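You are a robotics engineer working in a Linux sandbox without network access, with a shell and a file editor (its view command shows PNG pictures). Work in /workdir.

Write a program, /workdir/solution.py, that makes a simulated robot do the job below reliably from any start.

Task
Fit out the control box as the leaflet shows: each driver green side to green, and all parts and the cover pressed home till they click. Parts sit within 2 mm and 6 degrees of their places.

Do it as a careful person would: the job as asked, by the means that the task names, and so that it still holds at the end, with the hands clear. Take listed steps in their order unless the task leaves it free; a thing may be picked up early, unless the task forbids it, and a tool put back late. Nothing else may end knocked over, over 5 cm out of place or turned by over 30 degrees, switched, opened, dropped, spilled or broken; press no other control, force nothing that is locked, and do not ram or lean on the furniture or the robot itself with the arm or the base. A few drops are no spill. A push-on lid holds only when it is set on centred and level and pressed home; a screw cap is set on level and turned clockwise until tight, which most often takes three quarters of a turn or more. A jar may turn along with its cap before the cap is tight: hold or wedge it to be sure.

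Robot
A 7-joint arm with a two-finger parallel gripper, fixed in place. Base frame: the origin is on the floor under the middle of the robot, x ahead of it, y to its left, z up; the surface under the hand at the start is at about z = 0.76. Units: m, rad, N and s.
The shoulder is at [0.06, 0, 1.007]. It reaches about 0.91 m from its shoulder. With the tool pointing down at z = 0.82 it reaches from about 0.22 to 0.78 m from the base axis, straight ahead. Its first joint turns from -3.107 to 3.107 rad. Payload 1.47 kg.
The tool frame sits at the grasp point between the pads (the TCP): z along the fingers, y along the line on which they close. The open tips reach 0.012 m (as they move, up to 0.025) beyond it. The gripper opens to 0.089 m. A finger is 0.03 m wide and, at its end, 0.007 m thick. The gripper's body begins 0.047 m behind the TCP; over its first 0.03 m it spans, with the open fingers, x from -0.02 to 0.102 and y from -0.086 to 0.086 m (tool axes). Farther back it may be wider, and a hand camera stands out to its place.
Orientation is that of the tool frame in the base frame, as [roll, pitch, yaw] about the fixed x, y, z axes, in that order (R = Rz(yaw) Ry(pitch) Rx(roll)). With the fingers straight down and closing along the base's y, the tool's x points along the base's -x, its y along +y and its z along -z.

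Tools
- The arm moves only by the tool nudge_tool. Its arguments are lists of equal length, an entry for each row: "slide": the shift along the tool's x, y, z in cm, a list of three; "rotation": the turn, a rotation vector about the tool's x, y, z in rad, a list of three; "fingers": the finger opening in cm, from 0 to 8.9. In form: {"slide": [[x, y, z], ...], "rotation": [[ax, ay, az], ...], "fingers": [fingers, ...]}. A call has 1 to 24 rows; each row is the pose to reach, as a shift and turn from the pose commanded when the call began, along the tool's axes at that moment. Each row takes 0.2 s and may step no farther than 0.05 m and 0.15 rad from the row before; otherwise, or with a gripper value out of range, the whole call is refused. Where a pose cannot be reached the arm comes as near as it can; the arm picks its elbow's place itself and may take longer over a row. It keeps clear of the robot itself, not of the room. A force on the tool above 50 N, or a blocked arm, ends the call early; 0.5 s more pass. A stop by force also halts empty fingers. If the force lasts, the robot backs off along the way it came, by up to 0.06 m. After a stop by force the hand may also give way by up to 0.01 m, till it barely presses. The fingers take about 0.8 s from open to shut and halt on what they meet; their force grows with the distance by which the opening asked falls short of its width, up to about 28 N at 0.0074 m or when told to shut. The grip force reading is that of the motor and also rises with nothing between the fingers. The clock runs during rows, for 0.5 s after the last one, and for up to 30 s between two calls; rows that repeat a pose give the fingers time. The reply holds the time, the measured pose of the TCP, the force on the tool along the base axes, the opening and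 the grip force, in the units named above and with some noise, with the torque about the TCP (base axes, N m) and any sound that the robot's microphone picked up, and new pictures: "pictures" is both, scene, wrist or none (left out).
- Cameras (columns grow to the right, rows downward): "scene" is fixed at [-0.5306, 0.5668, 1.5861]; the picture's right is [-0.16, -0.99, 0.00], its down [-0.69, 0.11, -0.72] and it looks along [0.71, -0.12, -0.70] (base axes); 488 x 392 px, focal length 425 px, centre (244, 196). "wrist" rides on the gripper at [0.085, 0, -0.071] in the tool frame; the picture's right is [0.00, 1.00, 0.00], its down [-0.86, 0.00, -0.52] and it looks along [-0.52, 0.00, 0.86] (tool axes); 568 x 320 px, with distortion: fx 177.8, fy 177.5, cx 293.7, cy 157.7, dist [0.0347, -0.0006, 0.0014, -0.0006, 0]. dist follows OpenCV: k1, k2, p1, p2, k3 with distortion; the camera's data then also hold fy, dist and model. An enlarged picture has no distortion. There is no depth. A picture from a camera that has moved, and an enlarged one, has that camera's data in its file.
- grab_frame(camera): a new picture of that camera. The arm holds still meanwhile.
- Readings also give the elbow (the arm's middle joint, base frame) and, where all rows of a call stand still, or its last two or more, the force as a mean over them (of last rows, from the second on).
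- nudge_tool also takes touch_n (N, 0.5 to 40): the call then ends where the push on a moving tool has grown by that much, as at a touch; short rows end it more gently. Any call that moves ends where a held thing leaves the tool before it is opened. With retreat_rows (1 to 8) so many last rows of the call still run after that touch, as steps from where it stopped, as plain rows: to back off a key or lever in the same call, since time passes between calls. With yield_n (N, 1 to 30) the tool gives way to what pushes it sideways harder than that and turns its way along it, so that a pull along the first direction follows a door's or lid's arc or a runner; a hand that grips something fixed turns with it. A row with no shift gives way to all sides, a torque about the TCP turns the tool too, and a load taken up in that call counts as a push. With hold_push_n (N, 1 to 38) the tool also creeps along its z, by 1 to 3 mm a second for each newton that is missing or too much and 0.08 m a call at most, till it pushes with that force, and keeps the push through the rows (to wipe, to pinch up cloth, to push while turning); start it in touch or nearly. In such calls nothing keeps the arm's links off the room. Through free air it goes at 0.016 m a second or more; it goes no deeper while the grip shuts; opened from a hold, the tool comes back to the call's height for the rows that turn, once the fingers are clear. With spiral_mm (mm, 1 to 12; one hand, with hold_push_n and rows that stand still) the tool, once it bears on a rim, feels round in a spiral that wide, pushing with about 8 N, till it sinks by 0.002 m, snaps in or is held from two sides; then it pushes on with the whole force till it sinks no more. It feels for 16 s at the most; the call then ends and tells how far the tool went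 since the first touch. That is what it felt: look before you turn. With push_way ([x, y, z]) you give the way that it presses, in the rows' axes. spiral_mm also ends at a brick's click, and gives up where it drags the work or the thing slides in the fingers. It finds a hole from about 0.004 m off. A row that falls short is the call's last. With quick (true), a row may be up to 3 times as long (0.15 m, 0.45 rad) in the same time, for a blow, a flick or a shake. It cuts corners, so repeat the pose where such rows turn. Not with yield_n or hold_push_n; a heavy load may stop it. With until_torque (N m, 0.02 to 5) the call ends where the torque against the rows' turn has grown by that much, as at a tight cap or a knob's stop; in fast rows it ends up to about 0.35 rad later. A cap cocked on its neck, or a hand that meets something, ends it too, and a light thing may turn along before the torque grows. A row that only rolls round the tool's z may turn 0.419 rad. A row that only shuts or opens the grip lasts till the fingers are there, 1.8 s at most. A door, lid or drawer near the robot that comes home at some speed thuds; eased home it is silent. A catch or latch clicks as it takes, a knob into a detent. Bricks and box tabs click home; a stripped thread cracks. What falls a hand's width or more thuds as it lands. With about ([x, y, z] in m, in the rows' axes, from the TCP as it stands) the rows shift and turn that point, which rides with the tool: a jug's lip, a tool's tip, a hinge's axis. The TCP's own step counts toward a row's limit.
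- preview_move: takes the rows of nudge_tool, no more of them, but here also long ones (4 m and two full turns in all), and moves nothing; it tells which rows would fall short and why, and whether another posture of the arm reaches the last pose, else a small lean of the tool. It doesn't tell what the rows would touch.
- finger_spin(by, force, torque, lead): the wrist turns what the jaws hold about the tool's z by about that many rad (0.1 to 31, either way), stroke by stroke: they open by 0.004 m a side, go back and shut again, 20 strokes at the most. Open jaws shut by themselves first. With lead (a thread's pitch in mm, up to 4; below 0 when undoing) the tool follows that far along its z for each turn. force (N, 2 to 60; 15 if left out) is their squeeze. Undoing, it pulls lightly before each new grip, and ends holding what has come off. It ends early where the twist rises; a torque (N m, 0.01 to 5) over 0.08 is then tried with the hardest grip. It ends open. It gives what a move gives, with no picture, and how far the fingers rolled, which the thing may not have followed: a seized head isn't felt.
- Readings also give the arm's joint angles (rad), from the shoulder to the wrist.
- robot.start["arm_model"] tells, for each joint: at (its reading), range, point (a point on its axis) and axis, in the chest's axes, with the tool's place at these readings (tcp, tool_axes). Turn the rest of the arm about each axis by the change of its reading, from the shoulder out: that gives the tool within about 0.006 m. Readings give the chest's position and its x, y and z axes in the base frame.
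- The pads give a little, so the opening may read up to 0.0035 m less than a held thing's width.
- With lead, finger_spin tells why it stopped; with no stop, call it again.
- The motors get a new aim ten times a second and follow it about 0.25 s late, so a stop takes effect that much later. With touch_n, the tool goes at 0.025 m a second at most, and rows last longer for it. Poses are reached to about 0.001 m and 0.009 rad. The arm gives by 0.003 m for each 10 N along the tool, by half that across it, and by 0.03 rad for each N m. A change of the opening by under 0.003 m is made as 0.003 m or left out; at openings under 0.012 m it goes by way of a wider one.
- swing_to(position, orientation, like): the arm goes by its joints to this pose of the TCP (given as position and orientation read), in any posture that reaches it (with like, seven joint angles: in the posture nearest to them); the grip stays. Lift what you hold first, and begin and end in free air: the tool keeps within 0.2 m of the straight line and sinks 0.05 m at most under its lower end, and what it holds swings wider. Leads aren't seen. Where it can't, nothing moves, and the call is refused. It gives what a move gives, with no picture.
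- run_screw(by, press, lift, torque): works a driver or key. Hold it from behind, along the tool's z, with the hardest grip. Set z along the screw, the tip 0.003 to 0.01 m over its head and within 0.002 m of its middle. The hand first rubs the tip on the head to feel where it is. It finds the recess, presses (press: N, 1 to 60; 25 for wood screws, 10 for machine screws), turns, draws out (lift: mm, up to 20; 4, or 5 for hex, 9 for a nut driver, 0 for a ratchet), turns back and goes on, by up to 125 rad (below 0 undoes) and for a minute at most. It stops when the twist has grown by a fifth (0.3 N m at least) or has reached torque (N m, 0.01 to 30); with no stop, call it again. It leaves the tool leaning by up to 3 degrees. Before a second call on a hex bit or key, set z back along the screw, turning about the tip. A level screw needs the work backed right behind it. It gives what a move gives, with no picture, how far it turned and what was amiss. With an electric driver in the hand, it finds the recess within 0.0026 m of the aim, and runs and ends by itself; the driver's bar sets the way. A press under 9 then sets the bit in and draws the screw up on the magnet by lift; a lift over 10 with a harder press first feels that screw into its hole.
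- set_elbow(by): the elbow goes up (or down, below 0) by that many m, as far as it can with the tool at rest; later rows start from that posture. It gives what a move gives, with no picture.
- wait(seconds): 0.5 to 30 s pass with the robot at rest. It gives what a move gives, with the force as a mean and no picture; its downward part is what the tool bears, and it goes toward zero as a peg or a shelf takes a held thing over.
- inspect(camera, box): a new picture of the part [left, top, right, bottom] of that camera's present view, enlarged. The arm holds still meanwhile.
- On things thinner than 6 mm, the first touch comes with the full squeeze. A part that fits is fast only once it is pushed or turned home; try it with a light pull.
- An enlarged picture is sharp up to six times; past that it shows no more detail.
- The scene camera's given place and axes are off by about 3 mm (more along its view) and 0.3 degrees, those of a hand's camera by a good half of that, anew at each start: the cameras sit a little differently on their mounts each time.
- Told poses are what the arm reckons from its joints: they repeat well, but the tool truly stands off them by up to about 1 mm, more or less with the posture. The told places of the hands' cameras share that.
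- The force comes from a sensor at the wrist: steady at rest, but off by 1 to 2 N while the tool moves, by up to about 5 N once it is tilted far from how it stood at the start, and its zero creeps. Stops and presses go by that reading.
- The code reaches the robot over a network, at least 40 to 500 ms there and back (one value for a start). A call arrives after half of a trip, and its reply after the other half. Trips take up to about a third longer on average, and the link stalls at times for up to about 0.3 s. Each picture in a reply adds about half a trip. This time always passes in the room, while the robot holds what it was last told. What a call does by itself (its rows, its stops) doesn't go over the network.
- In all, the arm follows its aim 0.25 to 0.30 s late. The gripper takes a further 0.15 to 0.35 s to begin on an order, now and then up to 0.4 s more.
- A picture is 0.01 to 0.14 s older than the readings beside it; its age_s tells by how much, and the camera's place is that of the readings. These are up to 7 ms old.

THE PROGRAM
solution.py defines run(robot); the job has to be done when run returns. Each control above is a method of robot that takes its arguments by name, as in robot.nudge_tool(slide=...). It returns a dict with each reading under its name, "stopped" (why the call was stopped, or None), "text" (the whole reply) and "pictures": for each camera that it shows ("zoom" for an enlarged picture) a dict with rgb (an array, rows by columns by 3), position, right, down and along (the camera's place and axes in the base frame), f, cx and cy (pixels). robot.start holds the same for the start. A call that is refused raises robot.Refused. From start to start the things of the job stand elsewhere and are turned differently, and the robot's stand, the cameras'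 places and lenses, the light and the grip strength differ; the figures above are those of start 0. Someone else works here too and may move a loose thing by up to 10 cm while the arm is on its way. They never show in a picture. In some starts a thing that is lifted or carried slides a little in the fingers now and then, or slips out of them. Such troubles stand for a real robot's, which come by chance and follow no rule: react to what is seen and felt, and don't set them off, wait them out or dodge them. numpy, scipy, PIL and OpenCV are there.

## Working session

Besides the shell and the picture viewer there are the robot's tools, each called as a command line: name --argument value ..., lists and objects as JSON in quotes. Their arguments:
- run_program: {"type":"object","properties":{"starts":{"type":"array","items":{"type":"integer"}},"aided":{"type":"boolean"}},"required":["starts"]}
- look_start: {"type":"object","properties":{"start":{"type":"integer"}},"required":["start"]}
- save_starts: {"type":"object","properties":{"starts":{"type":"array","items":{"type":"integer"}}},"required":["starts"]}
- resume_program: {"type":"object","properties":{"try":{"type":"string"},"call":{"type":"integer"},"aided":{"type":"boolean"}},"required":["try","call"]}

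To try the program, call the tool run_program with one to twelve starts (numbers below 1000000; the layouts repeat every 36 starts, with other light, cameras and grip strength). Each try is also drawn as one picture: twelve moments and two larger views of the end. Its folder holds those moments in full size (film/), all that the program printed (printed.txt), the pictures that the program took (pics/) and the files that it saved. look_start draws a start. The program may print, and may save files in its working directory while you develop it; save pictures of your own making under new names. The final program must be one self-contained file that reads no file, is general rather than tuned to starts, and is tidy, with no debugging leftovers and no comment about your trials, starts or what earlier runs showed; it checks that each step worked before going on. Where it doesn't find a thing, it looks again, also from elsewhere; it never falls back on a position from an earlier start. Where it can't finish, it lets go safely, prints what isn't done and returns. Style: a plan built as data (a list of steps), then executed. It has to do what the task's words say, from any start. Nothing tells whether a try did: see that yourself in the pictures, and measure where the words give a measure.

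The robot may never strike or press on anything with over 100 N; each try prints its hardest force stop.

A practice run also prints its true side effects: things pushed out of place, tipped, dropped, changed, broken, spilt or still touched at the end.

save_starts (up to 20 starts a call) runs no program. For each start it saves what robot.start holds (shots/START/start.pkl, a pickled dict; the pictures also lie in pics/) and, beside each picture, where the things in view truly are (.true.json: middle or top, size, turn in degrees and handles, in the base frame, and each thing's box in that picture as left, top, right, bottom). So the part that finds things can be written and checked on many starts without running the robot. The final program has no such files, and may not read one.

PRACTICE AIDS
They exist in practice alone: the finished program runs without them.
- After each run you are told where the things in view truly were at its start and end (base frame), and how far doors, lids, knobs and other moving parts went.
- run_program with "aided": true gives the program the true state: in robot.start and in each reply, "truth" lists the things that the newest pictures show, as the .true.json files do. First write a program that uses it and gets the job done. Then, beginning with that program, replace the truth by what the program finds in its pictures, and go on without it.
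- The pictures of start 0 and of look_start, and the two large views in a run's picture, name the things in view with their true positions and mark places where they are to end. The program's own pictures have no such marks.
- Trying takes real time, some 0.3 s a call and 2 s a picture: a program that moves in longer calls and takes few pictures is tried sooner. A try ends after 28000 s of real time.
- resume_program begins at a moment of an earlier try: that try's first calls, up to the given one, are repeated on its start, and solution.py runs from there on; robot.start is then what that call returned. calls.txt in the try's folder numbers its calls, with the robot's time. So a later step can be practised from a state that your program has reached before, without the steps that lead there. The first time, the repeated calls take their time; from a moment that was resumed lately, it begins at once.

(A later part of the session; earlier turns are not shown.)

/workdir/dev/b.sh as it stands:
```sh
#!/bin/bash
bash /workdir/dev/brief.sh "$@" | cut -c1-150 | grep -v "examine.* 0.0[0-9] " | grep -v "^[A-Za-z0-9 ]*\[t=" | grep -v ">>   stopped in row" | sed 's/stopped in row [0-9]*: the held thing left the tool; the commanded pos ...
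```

```bash
cd /workdir && ls && bash dev/b.sh 060 | head -150
```

```text
__pycache__
ck
dev
old
pics
runs
shots
solution.py
src
start0
#### 060_start13
    overhang [565. 498. 891.] None
    overhang [800. -80. 859.] ([0.8, -0.093, 0.847], None)
    stage [ 530. -460.  760.] head 0.30 edge [444.   0. 760.] cover [ 556. -321.  760.] box [607. -60. 760.] mount [ 2.6  0.  -1.3]
    STOP stopped in row 3: the force on the tool passed its limit at 50 N (the  ['heard: snap'] tip [632. -45. 788.] F [-0.79  0.15 18.33] w 20.299999
    examine [ 525. -462.  767.] 0.34 [ 533. -462.  768.] tilt 102 head -162 err 0.7,0 pic 15
    held 0.46 d [-1.3  0.6 -2.9] [ 0.  -0.2  0.1] tilt 0.3/0 err [-0. -2. -2.] pic 43
    held 0.17 d [-0.3  0.2 -0.4] [ 0.4  0.1 -0.3]  pic 48
    early touch 7.4 [-0.9  0.3 -0.2]
    >> END cpu 116 rss 354 [(-1, -1), (-1, -1), (-1, -1)] [t=1529 call 693]
#### 060_start27
    overhang [-15. 668. 891.] None
    overhang [557. 438. 859.] ([0.56, 0.43, 0.847], None)
    stage [655. -52. 760.] head 0.94 edge [240. 240. 760.] cover [554.  74. 760.] box [368. 263. 760.] mount [0.5 0.1 3.7]
    MOVED fan cover [552.  75. 789.] -> [573.   8. 789.] call 74
    early touch 30.7 [ 0.4 -0.2  0.1]
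    >>   the fingers came down on something [t=184 call 79]
    grasp 2.1 tip [663. -44. 766.] z [ 0. -0. -1.] cam 0.8 open 30/20 cov 0.90 strain 0.1 risk 5.0 0.0 0.0
    early touch 30.9 [-0.1  0.2  0.8]
    >>   the fingers came down on something [t=212 call 92]
    grasp 7.1 tip [663. -44. 766.] z [-0. -0. -1.] cam 0.8 open 30/20 cov 0.90 strain 0.1 risk 10.0 0.0 0.0
    early touch 30.9 [0.1 0.2 0. ]
    >>   the fingers came down on something [t=242 call 105]
    grasp 10.9 tip [663. -44. 766.] z [ 0. -0. -1.] cam -2.3 open 30/20 cov 0.90 strain 0.4 risk 7.5 0.0 0.0
    early touch 30.9 [ 0.  -0.1  0.4]
    >>   the fingers came down on something [t=275 call 119]
    overhang [-14. 666. 891.] None
    overhang [554. 437. 859.] ([0.56, 0.43, 0.847], None)
    stage [697. -95. 760.] head 0.94 edge [240. 240. 760.] cover [574.   6. 760.] box [367. 263. 760.] mount [0.4 0.1 3.6]
    grasp 44.1 tip [663. -44. 766.] z [-0.  0. -1.] cam 0.8 open 30/20 cov 0.90 strain 0.1 risk 47.0 0.0 0.0
    ...
    examine [707. 270. 768.] 0.14 [733. 278. 771.] tilt 120 head 115 err 264.1,18 pic 21
    shove 64.7 tip [502. 467. 767.] z [ 0.28  0.28 -0.92] cam 0.8 open 9 [ 12. -12.   0.] risk 0.0 2.9 2.9
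    STOP stopped in row 3: the force on the tool passed its limit at 50 N (the  ['heard: snap'] tip [349. 312. 788.] F [-0.4   0.94 22.16] w 20.5
    early touch 11.2 [-1.2  0.4 -1.1]
    >> END cpu 153 rss 453 [(-1, -1), (-1, -1), (-1, -1)] [t=1956 call 851]
#### 060_start63
    overhang [-12. 672. 891.] None
    overhang [559. 440. 859.] ([0.56, 0.43, 0.847], None)
    stage [660. -47. 760.] head 0.94 edge [246. 246. 760.] cover [556.  77. 760.] box [368. 264. 760.] mount [0.7 2.1 2.7]
    shove 69.9 tip [553. 418. 771.] z [ 0.48 -0.48 -0.73] cam -0.8 open 9 [-62.  62.   0.] risk 6.6 57.2 57.2
    STOP stopped in row 2: the force on the tool passed its limit at 50 N (the  ['heard: snap'] tip [343. 280. 788.] F [ 0.9 -0.2 -0.6] w 20.299999999
    grasp 19.4 tip [166. 514. 772.] z [-0.58  0.36 -0.73] cam 2.5 open 32/22 cov 0.15 strain 0.3 risk 0.3 5.4 3.4
    SHOVE [166. 510. 761.] -> [109. 450. 762.] z [-0.21  0.21 -0.96]
    shove 46.0 tip [181. 529. 766.] z [-0.21  0.21 -0.96] cam -0.8 open 0 [-62. -62.   0.] risk 5.7 11.6 7.6
    early touch 7.8 [-0.3 -0.6 -1.6]
    >> END cpu 146 rss 451 [(-1, -1), (-1, -1), (-1, -1)] [t=1533 call 768]
#### 060_start99
    overhang [558. 437. 859.] None
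    stage [658. -49. 760.] head 0.94 edge [243. 243. 760.] cover [557.  72. 760.] box [367. 263. 760.] mount [0.3 0.4 1.2]
    examine [124. 416. 768.] 0.33 [117. 414. 769.] tilt 102 head 18 err 0.5,0 pic 0
    examine [526. 450. 768.] 0.33 [526. 442. 768.] tilt 102 head 104 err 0.3,0 pic 18
    examine [334. 464. 768.] 0.34 [335. 473. 768.] tilt 102 head -110 err 0.4,0 pic 26
    >>   the fingers don't hold it as they should [t=821 call 413]
    early touch 16.8 [-0.7  0.8  0.7]
    >>   the fingers came down on something [t=858 call 433]
    early touch 16.5 [-0.6  0.3  0.7]
    >>   the fingers came down on something [t=891 call 447]
    early touch 14.9 [-0.4  0.6  0.4]
    >>   the fingers came down on something [t=922 call 461]
    overhang [-14. 665. 891.] None
    overhang [554. 437. 859.] ([0.56, 0.43, 0.847], None)
    stage [658. -49. 760.] head 0.94 edge [243. 243. 760.] cover [554.  73. 760.] box [367. 263. 760.] mount [0.3 0.3 1.2]
    shove 35.7 tip [187. 524. 770.] z [-0.21  0.21 -0.96] cam -0.8 open 0 [-62. -62.   0.] risk 0.6 2.7 2.7
    held 0.36 d [-0.8 -0.2 -3.4] [0.1 0.  0. ] tilt 0.2/0 err [-0.  1. -1.] pic 51
    held 0.14 d [-0.3  0.   0.2] [0.1 0.1 0.1]  pic 56
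    held 0.16 d [-0.2  0.3  0.2] [0.3 0.1 0.1]  pic 57
    early touch 11.8 [-0.2 -0.4 -1.3]
    >> END cpu 167 rss 434 [(-1, -1), (-1, -1), (-1, -1)] [t=1695 call 848]
```

```bash
cd /workdir && cut -c1-220 runs/060_start27/log.txt | head -90
```

```text
>> look the bench over [t=0 call 0]
  overhang [-15. 668. 891.] None
  overhang [557. 438. 859.] ([0.56, 0.43, 0.847], None)
   survey
stage [655. -52. 760.] head 0.94 edge [240. 240. 760.] cover [554.  74. 760.] box [368. 263. 760.] mount [0.5 0.1 3.7]
>> bring the box within reach [t=55 call 30]
>> fit the X driver [t=55 call 30]
== ck 47510_30
  examine [468. 318. 768.] 0.59 [474. 321. 768.] tilt 102 head -155 err 0.4,0 pic 0
   grasp 2.8 tip [468. 320. 761.] z [ 0.  0. -1.] cam 0.1 open 33/23 cov 0.89 strain 0.0 risk 0.0 0.0 0.0
   gripped w 21.2 held [ 6.3 -0.8 17.5]
   weight 0.01
  examine [652. -56. 767.] 0.58 [655. -52. 768.] tilt 102 head -133 err 0.6,0 pic 1
   gripped w 20.5 held [-6.2  0.  25.7]
     MOVED fan cover [552.  75. 789.] -> [573.   8. 789.] call 74
  examine [662. -46. 771.] 0.50 [663. -45. 766.] tilt 0 head 47 err 0.8,0 pic 2
   grasp -2.9 tip [663. -45. 766.] z [ 0. -0. -1.] cam 0.8 open 30/20 cov 0.90 strain 0.1 risk 0.0 0.0 0.0
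     early touch 30.7 [ 0.4 -0.2  0.1]
>>   the fingers came down on something [t=184 call 79]
== ck 47510_81
  examine [663. -45. 771.] 0.38 [663. -44. 765.] tilt 0 head 47 err 0.6,0 pic 3
   grasp 2.1 tip [663. -44. 766.] z [ 0. -0. -1.] cam 0.8 open 30/20 cov 0.90 strain 0.1 risk 5.0 0.0 0.0
     early touch 30.9 [-0.1  0.2  0.8]
>>   the fingers came down on something [t=212 call 92]
== ck 47510_94
  examine [663. -44. 771.] 0.38 [663. -44. 766.] tilt 0 head 47 err 0.8,0 pic 4
   grasp 7.1 tip [663. -44. 766.] z [-0. -0. -1.] cam 0.8 open 30/20 cov 0.90 strain 0.1 risk 10.0 0.0 0.0
     early touch 30.9 [0.1 0.2 0. ]
>>   the fingers came down on something [t=242 call 105]
== ck 47510_107
  examine [663. -44. 772.] 0.37 [663. -44. 766.] tilt 0 head 47 err 0.6,0 pic 5
   grasp 10.9 tip [663. -44. 766.] z [ 0. -0. -1.] cam -2.3 open 30/20 cov 0.90 strain 0.4 risk 7.5 0.0 0.0
     early touch 30.9 [ 0.  -0.1  0.4]
>>   the fingers came down on something [t=275 call 119]
  overhang [-14. 666. 891.] None
  overhang [554. 437. 859.] ([0.56, 0.43, 0.847], None)
   survey
stage [697. -95. 760.] head 0.94 edge [240. 240. 760.] cover [574.   6. 760.] box [367. 263. 760.] mount [0.4 0.1 3.6]
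== ck 47510_148
  examine [663. -44. 771.] 0.38 [663. -44. 766.] tilt 0 head 47 err 0.6,0 pic 6
   grasp 44.1 tip [663. -44. 766.] z [-0.  0. -1.] cam 0.8 open 30/20 cov 0.90 strain 0.1 risk 47.0 0.0 0.0
   grasp 4.5 tip [669. -50. 762.] z [ 0.  0. -1.] cam -0.8 open 25/15 cov 0.83 strain 0.0 risk 1.8 0.0 0.0
   gripped w 15.2 held [-8.8  0.  21.3]
   weight 0.12
  examine [698. -95. 771.] 0.51 [698. -95. 766.] tilt 0 head 54 err 0.9,0 pic 7
   grasp -0.3 tip [698. -95. 766.] z [-0.  0. -1.] cam 0.9 open 30/20 cov 0.90 strain 0.1 risk 2.7 0.0 0.0
   gripped w 20.5 held [-0.  -0.  24.6]
   weight 0.25
   held 0.42 d [-0.2  0.1 -0.2] [ 0.  -0.2 -0.1] tilt 0.2/0 err [-0.  0. -0.] pic 8
   box True 0.48 d [-0.3 -0.5  0.4] [-0.   0.  -0.1]
   box True 0.46 d [ 0.   0.  -0.4] [-0.  0.  0.]
   held 0.39 d [-0.2 -0.  -0.3] [-0.1 -0.1 -0.1] tilt 0.6/0 err [ 0. -0. -1.] pic 9
   held 0.36 d [-0.   0.  -0.1] [ 0.1 -0.2 -0.1] tilt 0.2/1 err [-0. -1. -0.] pic 10
   rim d [ 0.6 -0.   0.5]
     SHORT 12 0.02 q [ 0.29 -0.1   0.38  2.62  0.05  0.61 -0.88] twist 0.84 tip [345. 224. 798.] call 201
   press (True, np.float64(4.9)) z0 793.3 0.8@4 1.3@7 1.7@10 2.0@14 3.1@17 3.2@22 4.2@22 5.7@5 side 3
   press (False, np.float64(2.7)) z0 805.3 0.1@4 0.4@8 1.1@11 1.5@14 2.0@19 2.3@22 2.5@25 2.6@30 2.8@35 side 3
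     MOVED control box [368. 263. 774.] -> [373. 266. 774.] call 219
   sits True share 0.59 sup 0.13 [ 6.  2. -1.] pic 11
>> fit the Y driver [t=490 call 219]
== ck 47510_219
  examine [123. 417. 768.] 0.45 [117. 415. 768.] tilt 102 head 18 err 0.4,0 pic 12
   grasp 0.5 tip [119. 415. 761.] z [ 0.  0. -1.] cam 0.3 open 30/20 cov 0.91 strain 0.1 risk 0.0 0.0 0.0
   gripped w 20.5 held [-1.5  0.  17.1]
   weight 0.17
  examine [694. -99. 767.] 0.56 [697. -95. 768.] tilt 102 head -128 err 0.1,0 pic 13
   gripped w 20.5 held [-6.  0. 26.]
  examine [704. -88. 771.] 0.53 [704. -87. 765.] tilt 0 head 75 err 0.5,0 pic 14
   grasp -1.0 tip [704. -87. 766.] z [ 0. -0. -1.] cam 1.3 open 30/20 cov 0.90 strain 0.2 risk 0.0 0.0 0.0
   gripped w 20.5 held [-0.3 -0.  24.6]
   weight 0.19
   held 0.46 d [ 0.1  0.1 -0.5] [ 0.  -0.2 -0. ] tilt 0.4/0 err [ 0. -1.  0.] pic 15
   box True 0.46 d [ 3.3 -4.6  0.2] [-0.   0.   1.2]
   box True 0.47 d [-0. -0.  0.] [-0.  0.  0.]
   held 0.32 d [-0.1 -0.  -0.1] [ 0.  -0.2  0.1] tilt 0.4/0 err [ 0. -1. -0.] pic 16
   held 0.35 d [ 0.1 -0.  -0. ] [ 0.1 -0.2 -0.1] tilt 0.3/1 err [ 1. -1. -0.] pic 17
   rim d [ 0.8 -0.   0.8]
   press (True, np.float64(4.9)) z0 793.7 1.2@5 1.7@8 2.2@12 2.6@16 3.4@17 4.1@23 6.1@24 side 2
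   press (False, np.float64(1.4)) z0 804.2 -0.0@5 0.1@12 0.7@13 1.1@18 1.1@22 1.2@29 1.2@31 1.4@37 side 4
   sits True share 0.87 sup 0.35 [-0. -0. -1.] pic 18
>> fit the Z driver [t=709 call 311]
== ck 47510_311
  examine [658. 233. 768.] 0.00 [664. 232. 767.] tilt 92 head -40 err 262.4,-10 pic 19
  examine [659. 236. 768.] 0.07 [724. 275. 769.] tilt 73 head 89 err 260.5,-29 pic 20
  examine [707. 270. 768.] 0.14 [733. 278. 771.] tilt 120 head 115 err 264.1,18 pic 21
   survey
  examine [277. 549. 768.] 0.00 [266. 556. 771.] tilt 93 head -9 err 275.5,-9 pic 22
  examine [423. 209. 782.] 0.00   pic 22
   survey
  examine [526. 450. 768.] 0.47 [526. 442. 768.] tilt 102 head 103 err 0.2,0 pic 23
```

```bash
cd /workdir && grep -n "" runs/060_start99/log.txt | cut -c1-220 | sed -n 60,130p
```

```text
60:     SIDESTEP [529. 442. 802.] [-69. -40.  32.]
61:   gripped w 20.5 held [ 1.5 -0.8 25.3]
62:   weight 0.00
63:     SIDESTEP [529. 442. 784.] [-69. -40.  32.]
64:  examine [654. -54. 767.] 0.49 [658. -46. 768.] tilt 102 head -108 err 0.1,0 pic 19
65:   grasp 0.9 tip [656. -52. 761.] z [ 0.  0. -1.] cam 1.3 open 30/20 cov 0.90 strain 0.1 risk 0.0 0.0 0.0
66:   gripped w 20.5 held [ 6.3 -0.  17.4]
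67:   weight 0.24
68:  examine [654. -54. 767.] 0.49 [657. -50. 768.] tilt 102 head -128 err 0.8,0 pic 20
69:   gripped w 20.5 held [-6.5  0.  26.3]
70:  examine [664. -43. 771.] 0.47 [665. -42. 766.] tilt 0 head 53 err 0.4,0 pic 21
71:   grasp -0.5 tip [665. -42. 766.] z [-0.  0. -1.] cam -2.2 open 30/20 cov 0.90 strain 0.4 risk 0.0 0.0 0.0
72:   gripped w 20.5 held [-0.7  0.  24.5]
73:   weight 0.12
74:   held 0.46 d [ 0.2 -0.   0.1] [ 0.2 -0.  -0.2] tilt 0.2/0 err [ 0. -0.  1.] pic 22
75:   box True 0.37 d [ 0.  -0.2  0.4] [-0.  -0.   0.1]
76:   box True 0.32 d [-0.1  0.1  0. ] [-0.  -0.  -0.1]
77:   held 0.26 d [ 0.1  0.  -0.2] [-0.3 -0.   0.2] tilt 0.6/1 err [-1.  1.  0.] pic 23
78:   held 0.24 d [ 0.2 -0.  -0.2] [0.  0.  0.2] tilt 0.1/0 err [-0.  1.  0.] pic 24
79:   rim d [-0.8  0.   0.8]
80:   press (True, np.float64(5.0)) z0 793.8 1.4@3 2.3@5 3.2@8 3.2@11 6.4@10 side 4
81:   press (False, np.float64(1.5)) z0 804.1 0.1@5 1.2@8 1.2@11 1.4@16 1.4@19 1.5@25 1.5@28 1.6@33 1.6@37 side 2
82:   sits True share 0.83 sup 0.27 [-0.  1. -2.] pic 25
83:>> fit the extruder driver [t=789 call 401]
84:== ck 75637_401
85:  examine [334. 464. 768.] 0.34 [335. 473. 768.] tilt 102 head -110 err 0.4,0 pic 26
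86:   grasp 0.5 tip [334. 470. 761.] z [ 0.  0. -1.] cam 1.2 open 30/20 cov 0.92 strain 0.0 risk 0.0 0.0 0.0
87:>>   the fingers don't hold it as they should [t=821 call 413]
88:== ck 75637_415
89:  examine [333. 467. 767.] 0.00   pic 26
90:  examine [404. 426. 768.] 0.40 [409. 434. 769.] tilt 102 head -111 err 0.8,0 pic 27
91:   grasp 0.4 tip [408. 432. 761.] z [ 0.  0. -1.] cam 1.2 open 30/20 cov 0.95 strain 0.0 risk 0.1 0.0 0.0
92:     early touch 16.8 [-0.7  0.8  0.7]
93:>>   the fingers came down on something [t=858 call 433]
94:== ck 75637_435
95:  examine [407. 429. 767.] 0.38 [409. 434. 769.] tilt 102 head -111 err 1.0,0 pic 28
96:   grasp 3.5 tip [407. 424. 761.] z [ 0.  0. -1.] cam -1.6 open 36/26 cov 0.95 strain 0.5 risk 0.8 0.0 0.0
97:     early touch 16.5 [-0.6  0.3  0.7]
98:>>   the fingers came down on something [t=891 call 447]
99:== ck 75637_449
100:  examine [407. 429. 768.] 0.37 [409. 434. 769.] tilt 102 head -111 err 0.9,0 pic 29
101:   grasp 4.5 tip [411. 440. 761.] z [ 0.  0. -1.] cam 1.2 open 30/20 cov 0.96 strain 0.0 risk 3.6 0.0 0.0
102:     early touch 14.9 [-0.4  0.6  0.4]
103:>>   the fingers came down on something [t=922 call 461]
104:  overhang [-14. 665. 891.] None
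105:  overhang [554. 437. 859.] ([0.56, 0.43, 0.847], None)
106:   survey
107:stage [658. -49. 760.] head 0.94 edge [243. 243. 760.] cover [554.  73. 760.] box [367. 263. 760.] mount [0.3 0.3 1.2]
108:== ck 75637_488
109:  examine [407. 429. 767.] 0.38 [410. 434. 769.] tilt 102 head -111 err 0.6,0 pic 30
110:   grasp 5.1 tip [412. 439. 771.] z [ 0.24  0.64 -0.73] cam 1.2 open 30/20 cov 0.70 strain 1.9 risk 0.3 0.0 0.0
111:   gripped w 20.5 held [-6.7  0.  22.5]
112:   weight 0.25
113:  examine [654. -54. 767.] 0.50 [658. -49. 768.] tilt 102 head -127 err 0.8,0 pic 31
114:   gripped w 20.5 held [-6.4  0.  26.2]
115:  examine [665. -43. 771.] 0.56 [666. -42. 766.] tilt 0 head 53 err 0.6,0 pic 32
116:   grasp -2.5 tip [666. -42. 766.] z [ 0. -0. -1.] cam -2.2 open 30/20 cov 0.90 strain 0.4 risk 0.0 0.0 0.0
117:   gripped w 20.5 held [-0.  -0.  24.4]
118:   weight 0.13
119:   held 0.46 d [0.5 0.1 0.7] [ 0.3  0.3 -0.1] tilt 0.4/0 err [-1. -0.  1.] pic 33
120:   box True 0.41 d [ 0.1 -0.1  0.8] [-0.  -0.  -0.1]
121:   box True 0.34 d [-0.1  0.   0.2] [-0. -0.  0.]
122:   held 0.27 d [-0.1  0.  -0. ] [0.1 0.  0.1] tilt 0.1/0 err [-0. -0.  0.] pic 34
123:   held 0.25 d [-0.1 -0.1 -0. ] [-0.2 -0.   0.3] tilt 0.2/0 err [-0. -0.  1.] pic 35
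124:   rim d [-1.1 -0.1  0.9]
125:   press (True, np.float64(5.3)) z0 793.4 0.8@3 1.6@6 1.9@9 2.1@14 2.4@17 3.5@19 6.1@20 side 3
126:   press (False, np.float64(2.1)) z0 804.8 0.1@5 0.2@10 1.9@10 2.0@14 2.0@17 2.0@21 2.1@25 2.1@31 2.2@34 2.2@38 side 2
127:   sits True share 0.88 sup 0.23 [ 0.  1. -2.] pic 36
128:>> fit the 10 A fuse [t=1162 call 583]
129:== ck 75637_583
130:  examine [175. 506. 768.] 0.51 [166. 509. 763.] tilt 69 head -14 err 0.8,-0 pic 37
```

```bash
cd /workdir && wc -l src/*.py && cat src/f_hand.py
```

```text
   180 src/a_geom.py
    76 src/b_shapes.py
   441 src/c_vision.py
   270 src/d_arm.py
   397 src/e_room.py
   483 src/f_hand.py
   225 src/g_job.py
    39 src/z_main.py
  2111 total


# ---------------------------------------------------------------- handling

SIDE_TILT = 1.38
Grasp = namedtuple("Grasp", "tool opening width cheeks")
Shove = namedtuple("Shove", "tool opening push")


def grip_axes(across, lean=0.0):
    """Tool axes that close along a direction and point down, but for a lean about that direction."""
    down = unit(across * across[2] - Z)
    axes = np.eye(4)
    axes[:3, :3] = np.array([np.cross(across, down), across, down]).T
    return axes @ turn(-lean * Y)


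def tilted_pose(corner, yaw, tilt=SIDE_TILT):
    """The hand tilted, or on its side, with the lower corner of the fingertips at a point."""
    return tool_at(corner, tool_axes(yaw, tilt), TIP - 15 * X)


def coverage(tool, cheeks):
    """The share of the worse covered of two faces that lies between the fingers."""
    x, _, z = carry(inverse(tool), cheeks).transpose(2, 0, 1)
    return (np.clip(15 - np.abs(x), 0, 1) * np.clip(TIP[2] - z, 0, 1)).mean(1).min()


class Hand:
    """Finding loose parts, gripping them, turning them upright and setting them down."""

    def __init__(self, arm, room):
        self.arm, self.room = arm, room
        self.stage = None
        self.grasp = None
        self.held = None
        self.tare = 0.0
        self.stuck = 0
        self.start_afresh()

    def start_afresh(self):
        """Forget the part that was handled last."""
        self.last_seen = None
        self.expected = []
        self.guesses = []
        self.fresh = []
        self.failed = []
        self.shoved = 0
        self.room.doubted = []

    # ------------------------------------------------------------ finding

    def examine(self, part, near):
        """How surely the part lies near a point, and its pose."""
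        room = self.room
        views, near = room.close_look(part.colour, near)
        if not views:
            return 0, None
        expected = [pose for pose in self.expected if gap(pose[:3, 3], near) < 60]
        for shape in (BOX, TRAY):
            if shape.distance(carry(inverse(room.poses[shape]), [near]))[0] < 15:
                room.refit(shape, views)
        seat = room.poses[BOX] @ part.seat
        if gap(near, seat[:3, 3]) < 20:
            expected = [shift(rise * Z) @ seat for rise in (0, 2.7, PIN)]
            for view in views:
                view.others = room.parts() + [(BOX, room.poses[BOX])]
        guesses = [pose for pose in self.guesses if gap(carry(pose, part.shape.middle), near) < 12]
        score, pose = find_pose(part.shape, views, near, room.things(), expected, guesses[-6:])
        self.guesses.append(pose)
        self.fresh = [room.remember(view, [(part.shape, pose)]) for view in views]
        if any(np.linalg.norm(pose[:3, 3] - seat[:3, 3]) < 8 for _, seat in room.parts()):
            return 0, None
        share, fill = np.max([colour_shares(part.shape, pose, view, part.colour) for view in views], 0)
        return score * (0.4 + 0.6 * share) * min(share * fill / part.solid, 1), pose

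    def places(self, colour):
        """Places to look for a part: where it was, around there, and then all over the bench."""
        room = self.room
        for place in room.sightings(colour)[:1] if self.last_seen is None else [self.last_seen]:
            yield place
            with suppress(NoRoom):
                yield from room.sightings(colour, place)[:2]
        self.last_seen = None
        for stations, depths, count in (((-60, 230), (170,), 2), ((320, 60, -220, -460), (170, 410), 6)):
            room.survey(stations, depths)
            for _ in range(count):
                yield from room.sightings(colour)[:1]

    def find(self, part):
        """The pose of a loose part."""
        for place in self.places(part.colour):
            self.room.emptied.append(place)
            for sure in (0.28, 0.22, 0.2):
                try:
                    score, pose = self.examine(part, place)
                except NoRoom:
                    score = 0
                if score > sure:
                    self.last_seen, self.expected, self.guesses = carry(pose, part.shape.middle), [], []
                    return pose
                self.room.doubted.append(place)
                if score < 0.15:
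                    break
        raise Trouble(f"the {part.name} is nowhere to be seen")

    def expect(self, shape, pose):
        """Note where a thing should be found next."""
        self.last_seen, self.expected = carry(pose, shape.middle), [pose]

    # ------------------------------------------------------------ gripping

    def finger_risk(self, tools, openings):
        """For each pose, how likely the fingers are to come down on something, the more so if the like has failed."""
        fingers = np.array([carry(tool, finger_points(opening)) for tool, opening in zip(tools, openings)])
        ground, wary = self.room.relief(fingers.mean((0, 1))), 1 + 2 * len(self.failed)
        hits = [(fingers[..., 2] < ground(fingers, margin)).sum(1) for margin in (1, 2, 3)]
        alike = sum(np.exp(-(np.linalg.norm((tools - tool)[:, :3] @ [*point, 1], axis=1) / spread) ** 2)
                    for tool, (point, spread) in product(self.failed, ((TIP, 6), (CAMERA, 50))))
        between = np.array([carry(tool, lattice(np.linspace(-15, 15, 5), np.linspace(-0.4, 0.4, 5) * opening, [TIP[2]]))
                            for tool, opening in zip(tools, openings)])
        return (2 * hits[0] + wary * (0.5 * np.minimum(hits[1], 3) + 0.15 * np.minimum(hits[2], 3)) + 2.5 * alike
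                + 0.6 * self.room.doubt(np.concatenate([fingers, between], 1), self.fresh or self.room.views, 1.5))

    def choose(self, options):
        """The best of some grasps or shoves with their costs, and its cost with all risks."""
        options = [option for option in options if self.arm.strain(option[0].tool) < 100]
        if not options:
            return None, np.inf
        grasps, costs = zip(*options)
        tools = np.array([grasp.tool for grasp in grasps])
        costs = costs + self.finger_risk(tools, [grasp.opening for grasp in grasps])
        best = self.room.best(tools, costs)
        return grasps[best], costs[best] + self.room.body_risk([tools[best]])[0]

    def close_on(self, grasp, shape, pose, overshoot=0.0, anyhow=False):
        """Come straight down from just above a grasp and shut the fingers, if need be on whatever sides they meet."""
        arm = self.arm
        arm.grip(grasp.opening)
        self.tare = arm.force[2]
        if arm.feel(shift(-overshoot * Z) @ grasp.tool):
            arm.rise(0.3)
        if arm.pose[2, 3] - grasp.tool[2, 3] > 2.5 and coverage(arm.pose, grasp.cheeks) < 0.3:
            raise Trouble("the fingers came down on something")
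        arm.grip(0)
        self.grasp = grasp._replace(width=max(arm.width + 0.5, 4.5)) if anyhow else grasp
        self.check_hold()
        self.held = inverse(arm.pose) @ pose
        self.held[1, 3] -= carry(inverse(arm.pose), grasp.cheeks)[..., 1].mean()
        spans = [np.linspace(lo, hi, 2 + int((hi - lo) / 35)) for lo, hi in zip(shape.lo.min(0), shape.hi.max(0))]
        self.room.carried, self.room.load = shape, carry(self.held, lattice(*spans))

    def check_hold(self):
        if abs(self.arm.width - self.grasp.width + 0.5) > 2:
            raise Trouble("the fingers don't hold it as they should")

    def take_from_above(self, grasp, shape, pose, overshoot=0.0, anyhow=False):
        if grasp is None:
            raise Trouble("the fingers have no room")
        self.failed.append(grasp.tool)
        self.room.travel(shift(32 * Z) @ grasp.tool)
        self.close_on(grasp, shape, pose, overshoot, anyhow)

    def lift_alone(self):
        """Lift a part a little, and make sure by the weight that nothing else comes with it."""
        arm, start = self.arm, self.arm.aim
        arm.rise(14)
        for _ in range(2):
            arm.grip(0)
            self.check_hold()
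            if self.tare - arm.force[2] < 0.6:
                self.failed.pop()
                return
        arm.feel(start)
        self.let_go()
        raise Trouble("the fingers caught hold of something else")

    def top_grasps(self, part, pose):
        """Ways to take a lying part from above, squarely or not, with their costs."""
        shape, ground = part.shape, self.room.relief(pose[:3, 3])
        corners = carry(pose, shape.corners)
        spare = np.clip(0.075 * np.ptp(corners[:, 2]), 0.6, 2)
        for axis, swing, margin in product(range(3), np.arange(-2, 3) * 0.35, (5, 2.5)):
            across, cheeks = carry(turn(swing * Z), pose[:3, axis]), carry(pose, shape.cheeks(axis))
            if abs(across[2]) > 0.65:
                continue
            if abs(across[2]) < 0.04:
                across = unit(across * [1, 1, 0])
            extent, middle = corners @ across, cheeks.mean((0, 1))
            middle += across * ((extent.min() + extent.max()) / 2 - middle @ across)
            opening, down = np.ptp(extent) + 2 * margin, grip_axes(across)[:3, 2]
            swept = swept_points(opening)
            for lean, slide in product(np.arange(-5, 6) * 0.15, np.arange(-4, 5) * 4):
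                axes = grip_axes(across, lean)
                tool = tool_at(middle + slide * unit(axes[:3, 0] * [1, 1, 0]), axes)
                points = carry(tool, swept)
                tool = shift(down * ((points[:, 2] - ground(points)).min() - spare) / -down[2]) @ tool
                covered = coverage(tool, cheeks)
                cost = ((1, 0, 3)[axis] + 5 * abs(swing) + 3 * abs(lean) + 2.5 - margin / 2 + abs(slide) / 12
                        + np.interp(covered, (0.15, 0.35, 1), (9, 4, 0)))
                if covered > 0.15:
                    for flip in FLIPS:
                        yield Grasp(tool @ flip, opening, np.ptp(extent), cheeks), cost

    def pushes(self, body, ground):
        """The best few shifts, with their costs, that take some points to where there is room and reach."""
        room, middle = self.room, body.mean(0)
        pushes = np.array([length * level(a) for length in (15, 30, 55, 85) for a in np.arange(24) * np.pi / 12])
        ways = np.concatenate([body + share * pushes[:, None] for share in (0.25, 0.5, 0.75, 1)], 1)
        ends = middle + pushes
        around = ends[:, None] + [radius * level(a) for radius in (8, 16, 24) for a in np.arange(12) * np.pi / 6]
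        views = self.fresh + room.views[-1:]
        cramped = [room.body_risk([tool_at(end, tool_axes(yaw)) for end in ends]) for yaw in np.arange(4) * np.pi / 2]
        costs = (40 * (ways[..., 2] + 1.5 < ground(ways)).mean(1) + 40 * room.doubt(ways, views, 1.5) / ways.shape[1]
                 + 12 * (np.abs(ground(around) - ground(ends)[:, None]) > 1).mean(1)
                 + 0.2 * room.doubt(around, views, 1.5) + 0.5 * np.mean(cramped, 0)
                 + np.maximum(45 - room.depth(ends), 0) + np.linalg.norm(pushes, axis=1) / 30
                 + [max(gap(end, self.arm.shoulder) - 710, 0) / 10 for end in ends])
        return [(pushes[k], costs[k]) for k in costs.argsort()[:40]]

    def shoves(self, part, pose):
        """Ways to push a part along with the fingertips, with their costs."""
        corners, ground = carry(pose, part.shape.corners), self.room.relief(pose[:3, 3])
        body = carry(pose, part.shape.edge_points[::len(part.shape.edge_points) // 40])
        stances = [*product([np.pi], (0, 0.3, 0.5, 0.75)), (0, 0), (0, -0.3), *product((1.57, -1.57), (-0.3, 0, 0.4))]
        for (push, cost), (spin, tilt), opening in product(self.pushes(body, ground), stances, (0, 9)):
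            course = turn(heading(push) * Z)
            points, thing = carry(tool_axes(spin, tilt), swept_points(opening)), corners @ course[:3, :3]
            low = points[points[:, 2] < points[:, 2].min() + np.ptp(thing[:, 2]) + 1]
            rear = thing[thing[:, 0] < thing[:, 0].mean(), 2].max()
            for aside in (0, 4, -4):
                place = [thing[:, 0].min() - 2.5 - low[:, 0].max(), thing[:, 1].mean() + aside - low[:, 1].mean(), 0]
                way = np.concatenate([carry(course, points + place) + share * push for share in np.linspace(0, 1, 6)])
                place[2] = (ground(way) - way[:, 2]).max() + 0.8
                overlap = rear - place[2] - points[:, 2].min()
                if overlap > 1.5:
                    yield (Shove(course @ shift(place) @ tool_axes(spin, tilt), opening, push + 2.5 * unit(push)),
                           cost + 8 / overlap + 2 * abs(tilt) + abs(aside) / 3 + (opening == 0) * gap(push, 0) / 40)

    def choose_shove(self, part, pose):
        """The best way to push a part that is hard to grip into the open, or nearer, and its cost with all risks."""
        room = self.room
        options = [option for option in self.shoves(part, pose) if self.arm.strain(option[0].tool) < 100]
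        if not options:
            return None, np.inf
        shoves, costs = zip(*options)
        wakes = np.array([carry(tool, finger_points(opening)[::2]) + np.linspace(0.2, 1, 5)[:, None, None] * push
                          for tool, opening, push in shoves]).reshape(len(shoves), -1, 3)
        costs += 0.4 * room.doubt(wakes, self.fresh + room.views[-1:], 1.5)
        for share in (0.5, 1):
            costs += 0.5 * room.body_risk([shift(share * push) @ tool for tool, _, push in shoves])
        return self.choose(zip(shoves, costs))

    def shove(self, part, pose, tool, opening, push):
        arm, room = self.arm, self.room
        self.shoved += 1
        self.failed.append(tool)
        room.travel(shift(32 * Z) @ tool)
        arm.grip(opening)
        if arm.feel(tool):
            arm.rise(0.5)
        if carry(arm.pose, finger_points(opening))[:, 2].min() > carry(pose, part.shape.corners)[:, 2].max() - 1.5:
            raise Trouble("the hand came down on something")
        self.failed.pop()
        start = arm.aim
        arm.follow(glide(start, shift(push) @ start, pace=4), touch_n=4)
        self.expect(part.shape, shift((arm.pose - start)[:3, 3] - 2.5 * unit(push)) @ pose)
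        arm.move(shift(-3 * unit(push)) @ arm.aim)
        arm.rise(30)
        arm.grip(32)

    def seat_cost(self, tool):
        """The cost of working at a socket so: the camera should have the box in view, the fingers room."""
        room = self.room
        box, fingers = room.poses[BOX], carry(tool, finger_points(20))
        outward = np.clip(carry(inverse(box), tool[:3, 3])[0] / 15, -3, 3) * (tool[:3, 0] @ box[:3, 0])
        cramped = sum(shape.distance(carry(inverse(pose), fingers)).min() < 3 for shape, pose in room.parts())
        return outward + 20 * cramped

    def upright_grasps(self, part, pose):
        """Ways to take a standing part by its ends so that it can be put on its socket."""
        seat = self.room.poses[BOX] @ part.seat
        cheeks, width = carry(pose, part.shape.cheeks(1)), np.ptp(part.shape.corners[:, 1])
        for sign, lean in product((1, -1), (0, -0.08, 0.08)):
            grip = tool_at(0 * Z, grip_axes(sign * Y, lean))
            cost = self.arm.strain(seat @ grip) + self.room.body_risk([seat @ grip])[0] + self.seat_cost(seat @ grip)
            yield Grasp(pose @ grip, width + 10, width, cheeks), cost + 20 * abs(lean)

    # ------------------------------------------------------------ turning upright

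    def overhang(self, spot, way):
        """How far the block on the hand's back hangs past the bench's edge in a grip from the side."""
        inward, along, _ = way @ self.room.edge[:3, :3]
        return 116 * inward - 17 * abs(along) - self.room.depth(spot)

    def choose_stage(self):
        """A clear spot at the front edge, with x along the way that the hand points to grip from the side."""
        arm, room = self.arm, self.room
        stages, poses, costs = [], [], []
        for along, depth, slant in product(range(-700, 700, 20), (50, 62, 74, 86), np.arange(-6, 7) * 0.15):
            stage = room.edge @ shift([depth, along, 0]) @ turn(slant * Z)
            spot, yaw = stage[:3, 3], heading(stage[:3, 0])
            across, reach = abs(wrap(yaw - heading(spot - arm.shoulder))), gap(spot, arm.shoulder)
            if across > 1 and 430 < reach < 703 and self.overhang(spot, stage[:3, 0]) > 8:
                stages.append(stage)
                poses.append(tilted_pose(spot, yaw))
                costs.append(2 * abs(across - 1.15) + 2 * abs(slant) + reach / 300 + 100 / depth)
        rings = [radius * level(a) + height * Z for a in np.arange(20) * np.pi / 10
                 for radius, height in ((20, 4), (40, 4), (65, 30), (90, 62), (120, 75), (120, 150))]
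        around = np.array([carry(stage, rings) for stage in stages])
        self.stage = stages[room.best(poses, costs + room.risk(around, room.views, 8))]

    def side_axes(self, pose):
        """The level axis of a part to grip it across, and the way to come at it, its top first."""
        axis = 1 if abs(pose[2, 1]) < abs(pose[2, 0]) + 0.3 else 0
        way = unit(np.cross(pose[:3, axis], Z))
        return axis, way * (-1 if way @ (pose[:3, 2] - 0.3 * self.stage[:3, 0]) > 0 else 1)

    def on_stage(self, pose):
        axis, way = self.side_axes(pose)
        return (gap(pose[:3, 3], self.stage[:3, 3]) < 22 and self.overhang(pose[:3, 3], way) > 1
                and way @ self.stage[:3, 0] > 0.96 and abs(pose[2, axis]) < 0.12)

    def take_from_side(self, part, pose):
        """Grip a part on the stage with the hand on its side, and bring the hand upright."""
        shape = part.shape
        axis, way = self.side_axes(pose)
        cheeks, width = carry(pose, shape.cheeks(axis)), np.ptp(shape.corners[:, axis])
        corner = pose[:3, 3] + 10 * way
        if abs(pose[2, 2]) < 0.7:
            # Where the plane through the part at the height of its bite meets the bench.
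            corner = carry(pose, part.bite * Z)
            corner += way * (way @ pose[:3, 2]) * pose[2, 2] * (corner[2] - BENCH)
        corner[2] = BENCH + 0.6
        grasp = Grasp(tilted_pose(corner, heading(way)), width + 12, width, cheeks)
        self.failed.append(grasp.tool)
        self.room.travel(tool_at(corner + 55 * Z, tool_axes(heading(way))))
        self.room.sink(shift(32 * Z) @ grasp.tool)
        self.close_on(grasp, shape, pose, 2.5)
        self.straighten()
        self.check_hold()
        self.failed.pop()

    def straighten(self):
        """Lift the hand a little and bring the fingers to point down."""
        arm = self.arm
        arm.rise(14)
        arm.move(tool_at(arm.tip + 2 * Z, tool_axes(heading(arm.pose[:3, 1]) + np.pi / 2)))
        arm.lift_elbow()

    def set_down(self, part, goals):
        """Put the held part down in the best of some (pose, cost) pairs."""
        arm, shape = self.arm, part.shape
        costs, tools = [], []
        for (goal, cost), rock in product(goals, np.arange(-3, 4) * 0.07):
            pose = turn_about(goal[:3, 3], rock * (goal @ inverse(self.held))[:3, 1]) @ goal
            tool = pose @ inverse(self.held)
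            fingers = carry(tool, finger_points(arm.width))[:, 2].min()
            tools.append(shift(Z * (BENCH - min(fingers, shape.lowest(pose)))) @ tool)
            costs.append(cost + 10 * abs(rock) + 0.8 * max(shape.lowest(pose) - fingers + 1, 0))
        tool = tools[self.room.best(tools, costs)]
        self.room.travel(shift(16 * Z) @ tool)
        arm.feel(shift(-3 * Z) @ tool)
        self.room.stale |= arm.pose[2, 3] > tool[2, 3] + 9
        self.let_go()

    def let_go(self):
        """Open the fingers, note where the thing now is, and rise clear of it."""
        arm, room = self.arm, self.room
        arm.grip(self.grasp.width + 9)
        pose = arm.pose @ self.held
        self.expect(room.carried, room.carried.settled(pose))
        if room.carried in room.poses:
            room.poses[room.carried] = pose
        room.carried, room.load = None, NOTHING
        arm.rise(35)

    def lay_on_stage(self, part, pose):
        """Set the held part down so that its top faces the hand that will come from the side."""
        rest = part.shape.settled(pose)
        rest = shift((self.stage[:3, 3] - rest[:3, 3]) * [1, 1, 0]) @ rest
        swing = heading(self.stage[:3, 0]) - heading(self.side_axes(rest)[1])
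        self.set_down(part, [(turn_about(rest[:3, 3], swing * Z) @ rest, 0)])

    def stand_on_stage(self, part):
        """Set the held part down as it now hangs, turned whichever way suits the hand."""
        rest = part.shape.settled(self.arm.pose @ self.held)
        rest = shift((self.stage[:3, 3] + 10 * self.room.edge[:3, 0] - rest[:3, 3]) * [1, 1, 0]) @ rest
        swings = np.arange(-4, 5) * 0.4
        self.set_down(part, [(turn_about(rest[:3, 3], swing * Z) @ rest, abs(swing)) for swing in swings])

    def bring_to_stage(self, part, pose):
        """Carry a lying part to the stage, or else first shove it into the open."""
        grasp, cost = self.choose(self.top_grasps(part, pose))
        if cost > 9 + 3 * self.shoved:
            shove, price = self.choose_shove(part, pose)
            if price < 1.6 * cost:
                self.shove(part, pose, *shove)
                return
        thin = np.ptp(carry(pose, part.shape.corners)[:, 2]) < 8
        self.take_from_above(grasp, part.shape, pose, 2.5 * thin, anyhow=True)
        self.lift_alone()
        self.lay_on_stage(part, pose)

    def take_upright(self, part, pose):
        """Handle a loose part until it hangs in the fingers with its pins down."""
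        for _ in range(8):
            upright = pose[2, 2] > 0.97
            if upright and part.shape.lowest(pose) < BENCH + 3:
                pose = part.shape.settled(pose)
            grasp, cost = self.choose(self.upright_grasps(part, pose) if upright else [])
            if cost < 20:
                self.take_from_above(grasp, part.shape, pose)
                self.lift_alone()
                return
            if self.on_stage(pose):
                self.take_from_side(part, pose)
                if not part.keyed and self.held[2, 2] < -0.9 and abs(self.held[1, 1]) > 0.9:
                    return
                self.stand_on_stage(part)
            else:
                self.bring_to_stage(part, pose)
            pose = self.find(part)
        raise Trouble(f"the {part.name} won't stay upright")

    def see_held(self):
        """Measure where the held thing sits in the fingers, in which it may have slid; gives the camera's place."""
        self.check_hold()
        arm, shape = self.arm, self.room.carried
        pose, fingers = arm.pose @ self.held, (fingers_shape(self.grasp.width), arm.pose)
        view = arm.look(carry(pose, shape.middle), 22 + 1.6 * shape.radius, [fingers])

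        def rated(start, cost):
            found = fit(shape, start, [view], (2.5, 1.8, 1.2, 0.8, 0.5), (0.8, 1, 1, 0.02, 0.015, 0.02))
            return support(shape, found, [view]) - cost, found

        results = [rated(shift(-slide * Z) @ pose @ turn(rock * Y), 0.03 * bool(slide) + slide / 250 + 0.6 * abs(rock))
                   for slide, rock in product((0, -1.5, 1.5, 3, 5, 7, 9), (0, -0.12, 0.12))]
        pose = max(results, key=lambda result: result[0])[1]
        if shape is not COVER:
            results = rated(pose, 0), rated(pose @ turn_about(shape.middle, np.pi * X), 0.03)
            pose = max(results, key=lambda result: result[0] + colour_rating(shape, result[1], [view]))[1]
        self.held = inverse(arm.pose) @ pose
        if pose[2, 2] < 0.85:
            raise Trouble("it doesn't hang upright in the fingers")
        return view.eye

    # ------------------------------------------------------------ after a mishap

    def put_aside(self):
        """Lower a held part onto the stage, the cover where it stood; if that keeps failing, lower it just here."""
        arm, room = self.arm, self.room
        goal = tool_at(self.stage[:3, 3] + 10 * room.edge[:3, 0], axes_of(arm.pose))
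        if room.carried in room.poses:
            goal = room.poses[room.carried] @ inverse(self.held)
        self.stuck += 1
        if self.stuck > 3:
            goal = shift(Z * (BENCH - carry(arm.pose, room.load)[:, 2].min())) @ arm.pose
        else:
            arm.rise(15)
            room.travel(shift(35 * Z) @ goal)
        arm.feel(shift(-2 * Z) @ goal)
        self.stuck = 0

    def recover(self):
        """Get the hand upright, empty and clear."""
        arm, room = self.arm, self.room
        if tilt_of(arm.pose) > 0.9:
            self.straighten()
        if room.carried:
            arm.grip(arm.opening)
            arm.grip(arm.opening)
        if room.carried and arm.width > 1.5:
            if room.stale and room.carried not in room.poses:
                room.overview()
                self.choose_stage()
            self.put_aside()
        if room.carried:
            self.let_go()
        else:
            arm.grip(max(arm.width + 9, 30) if arm.opening == 0 else arm.opening)
            room.come_out()
            arm.rise(40)
```

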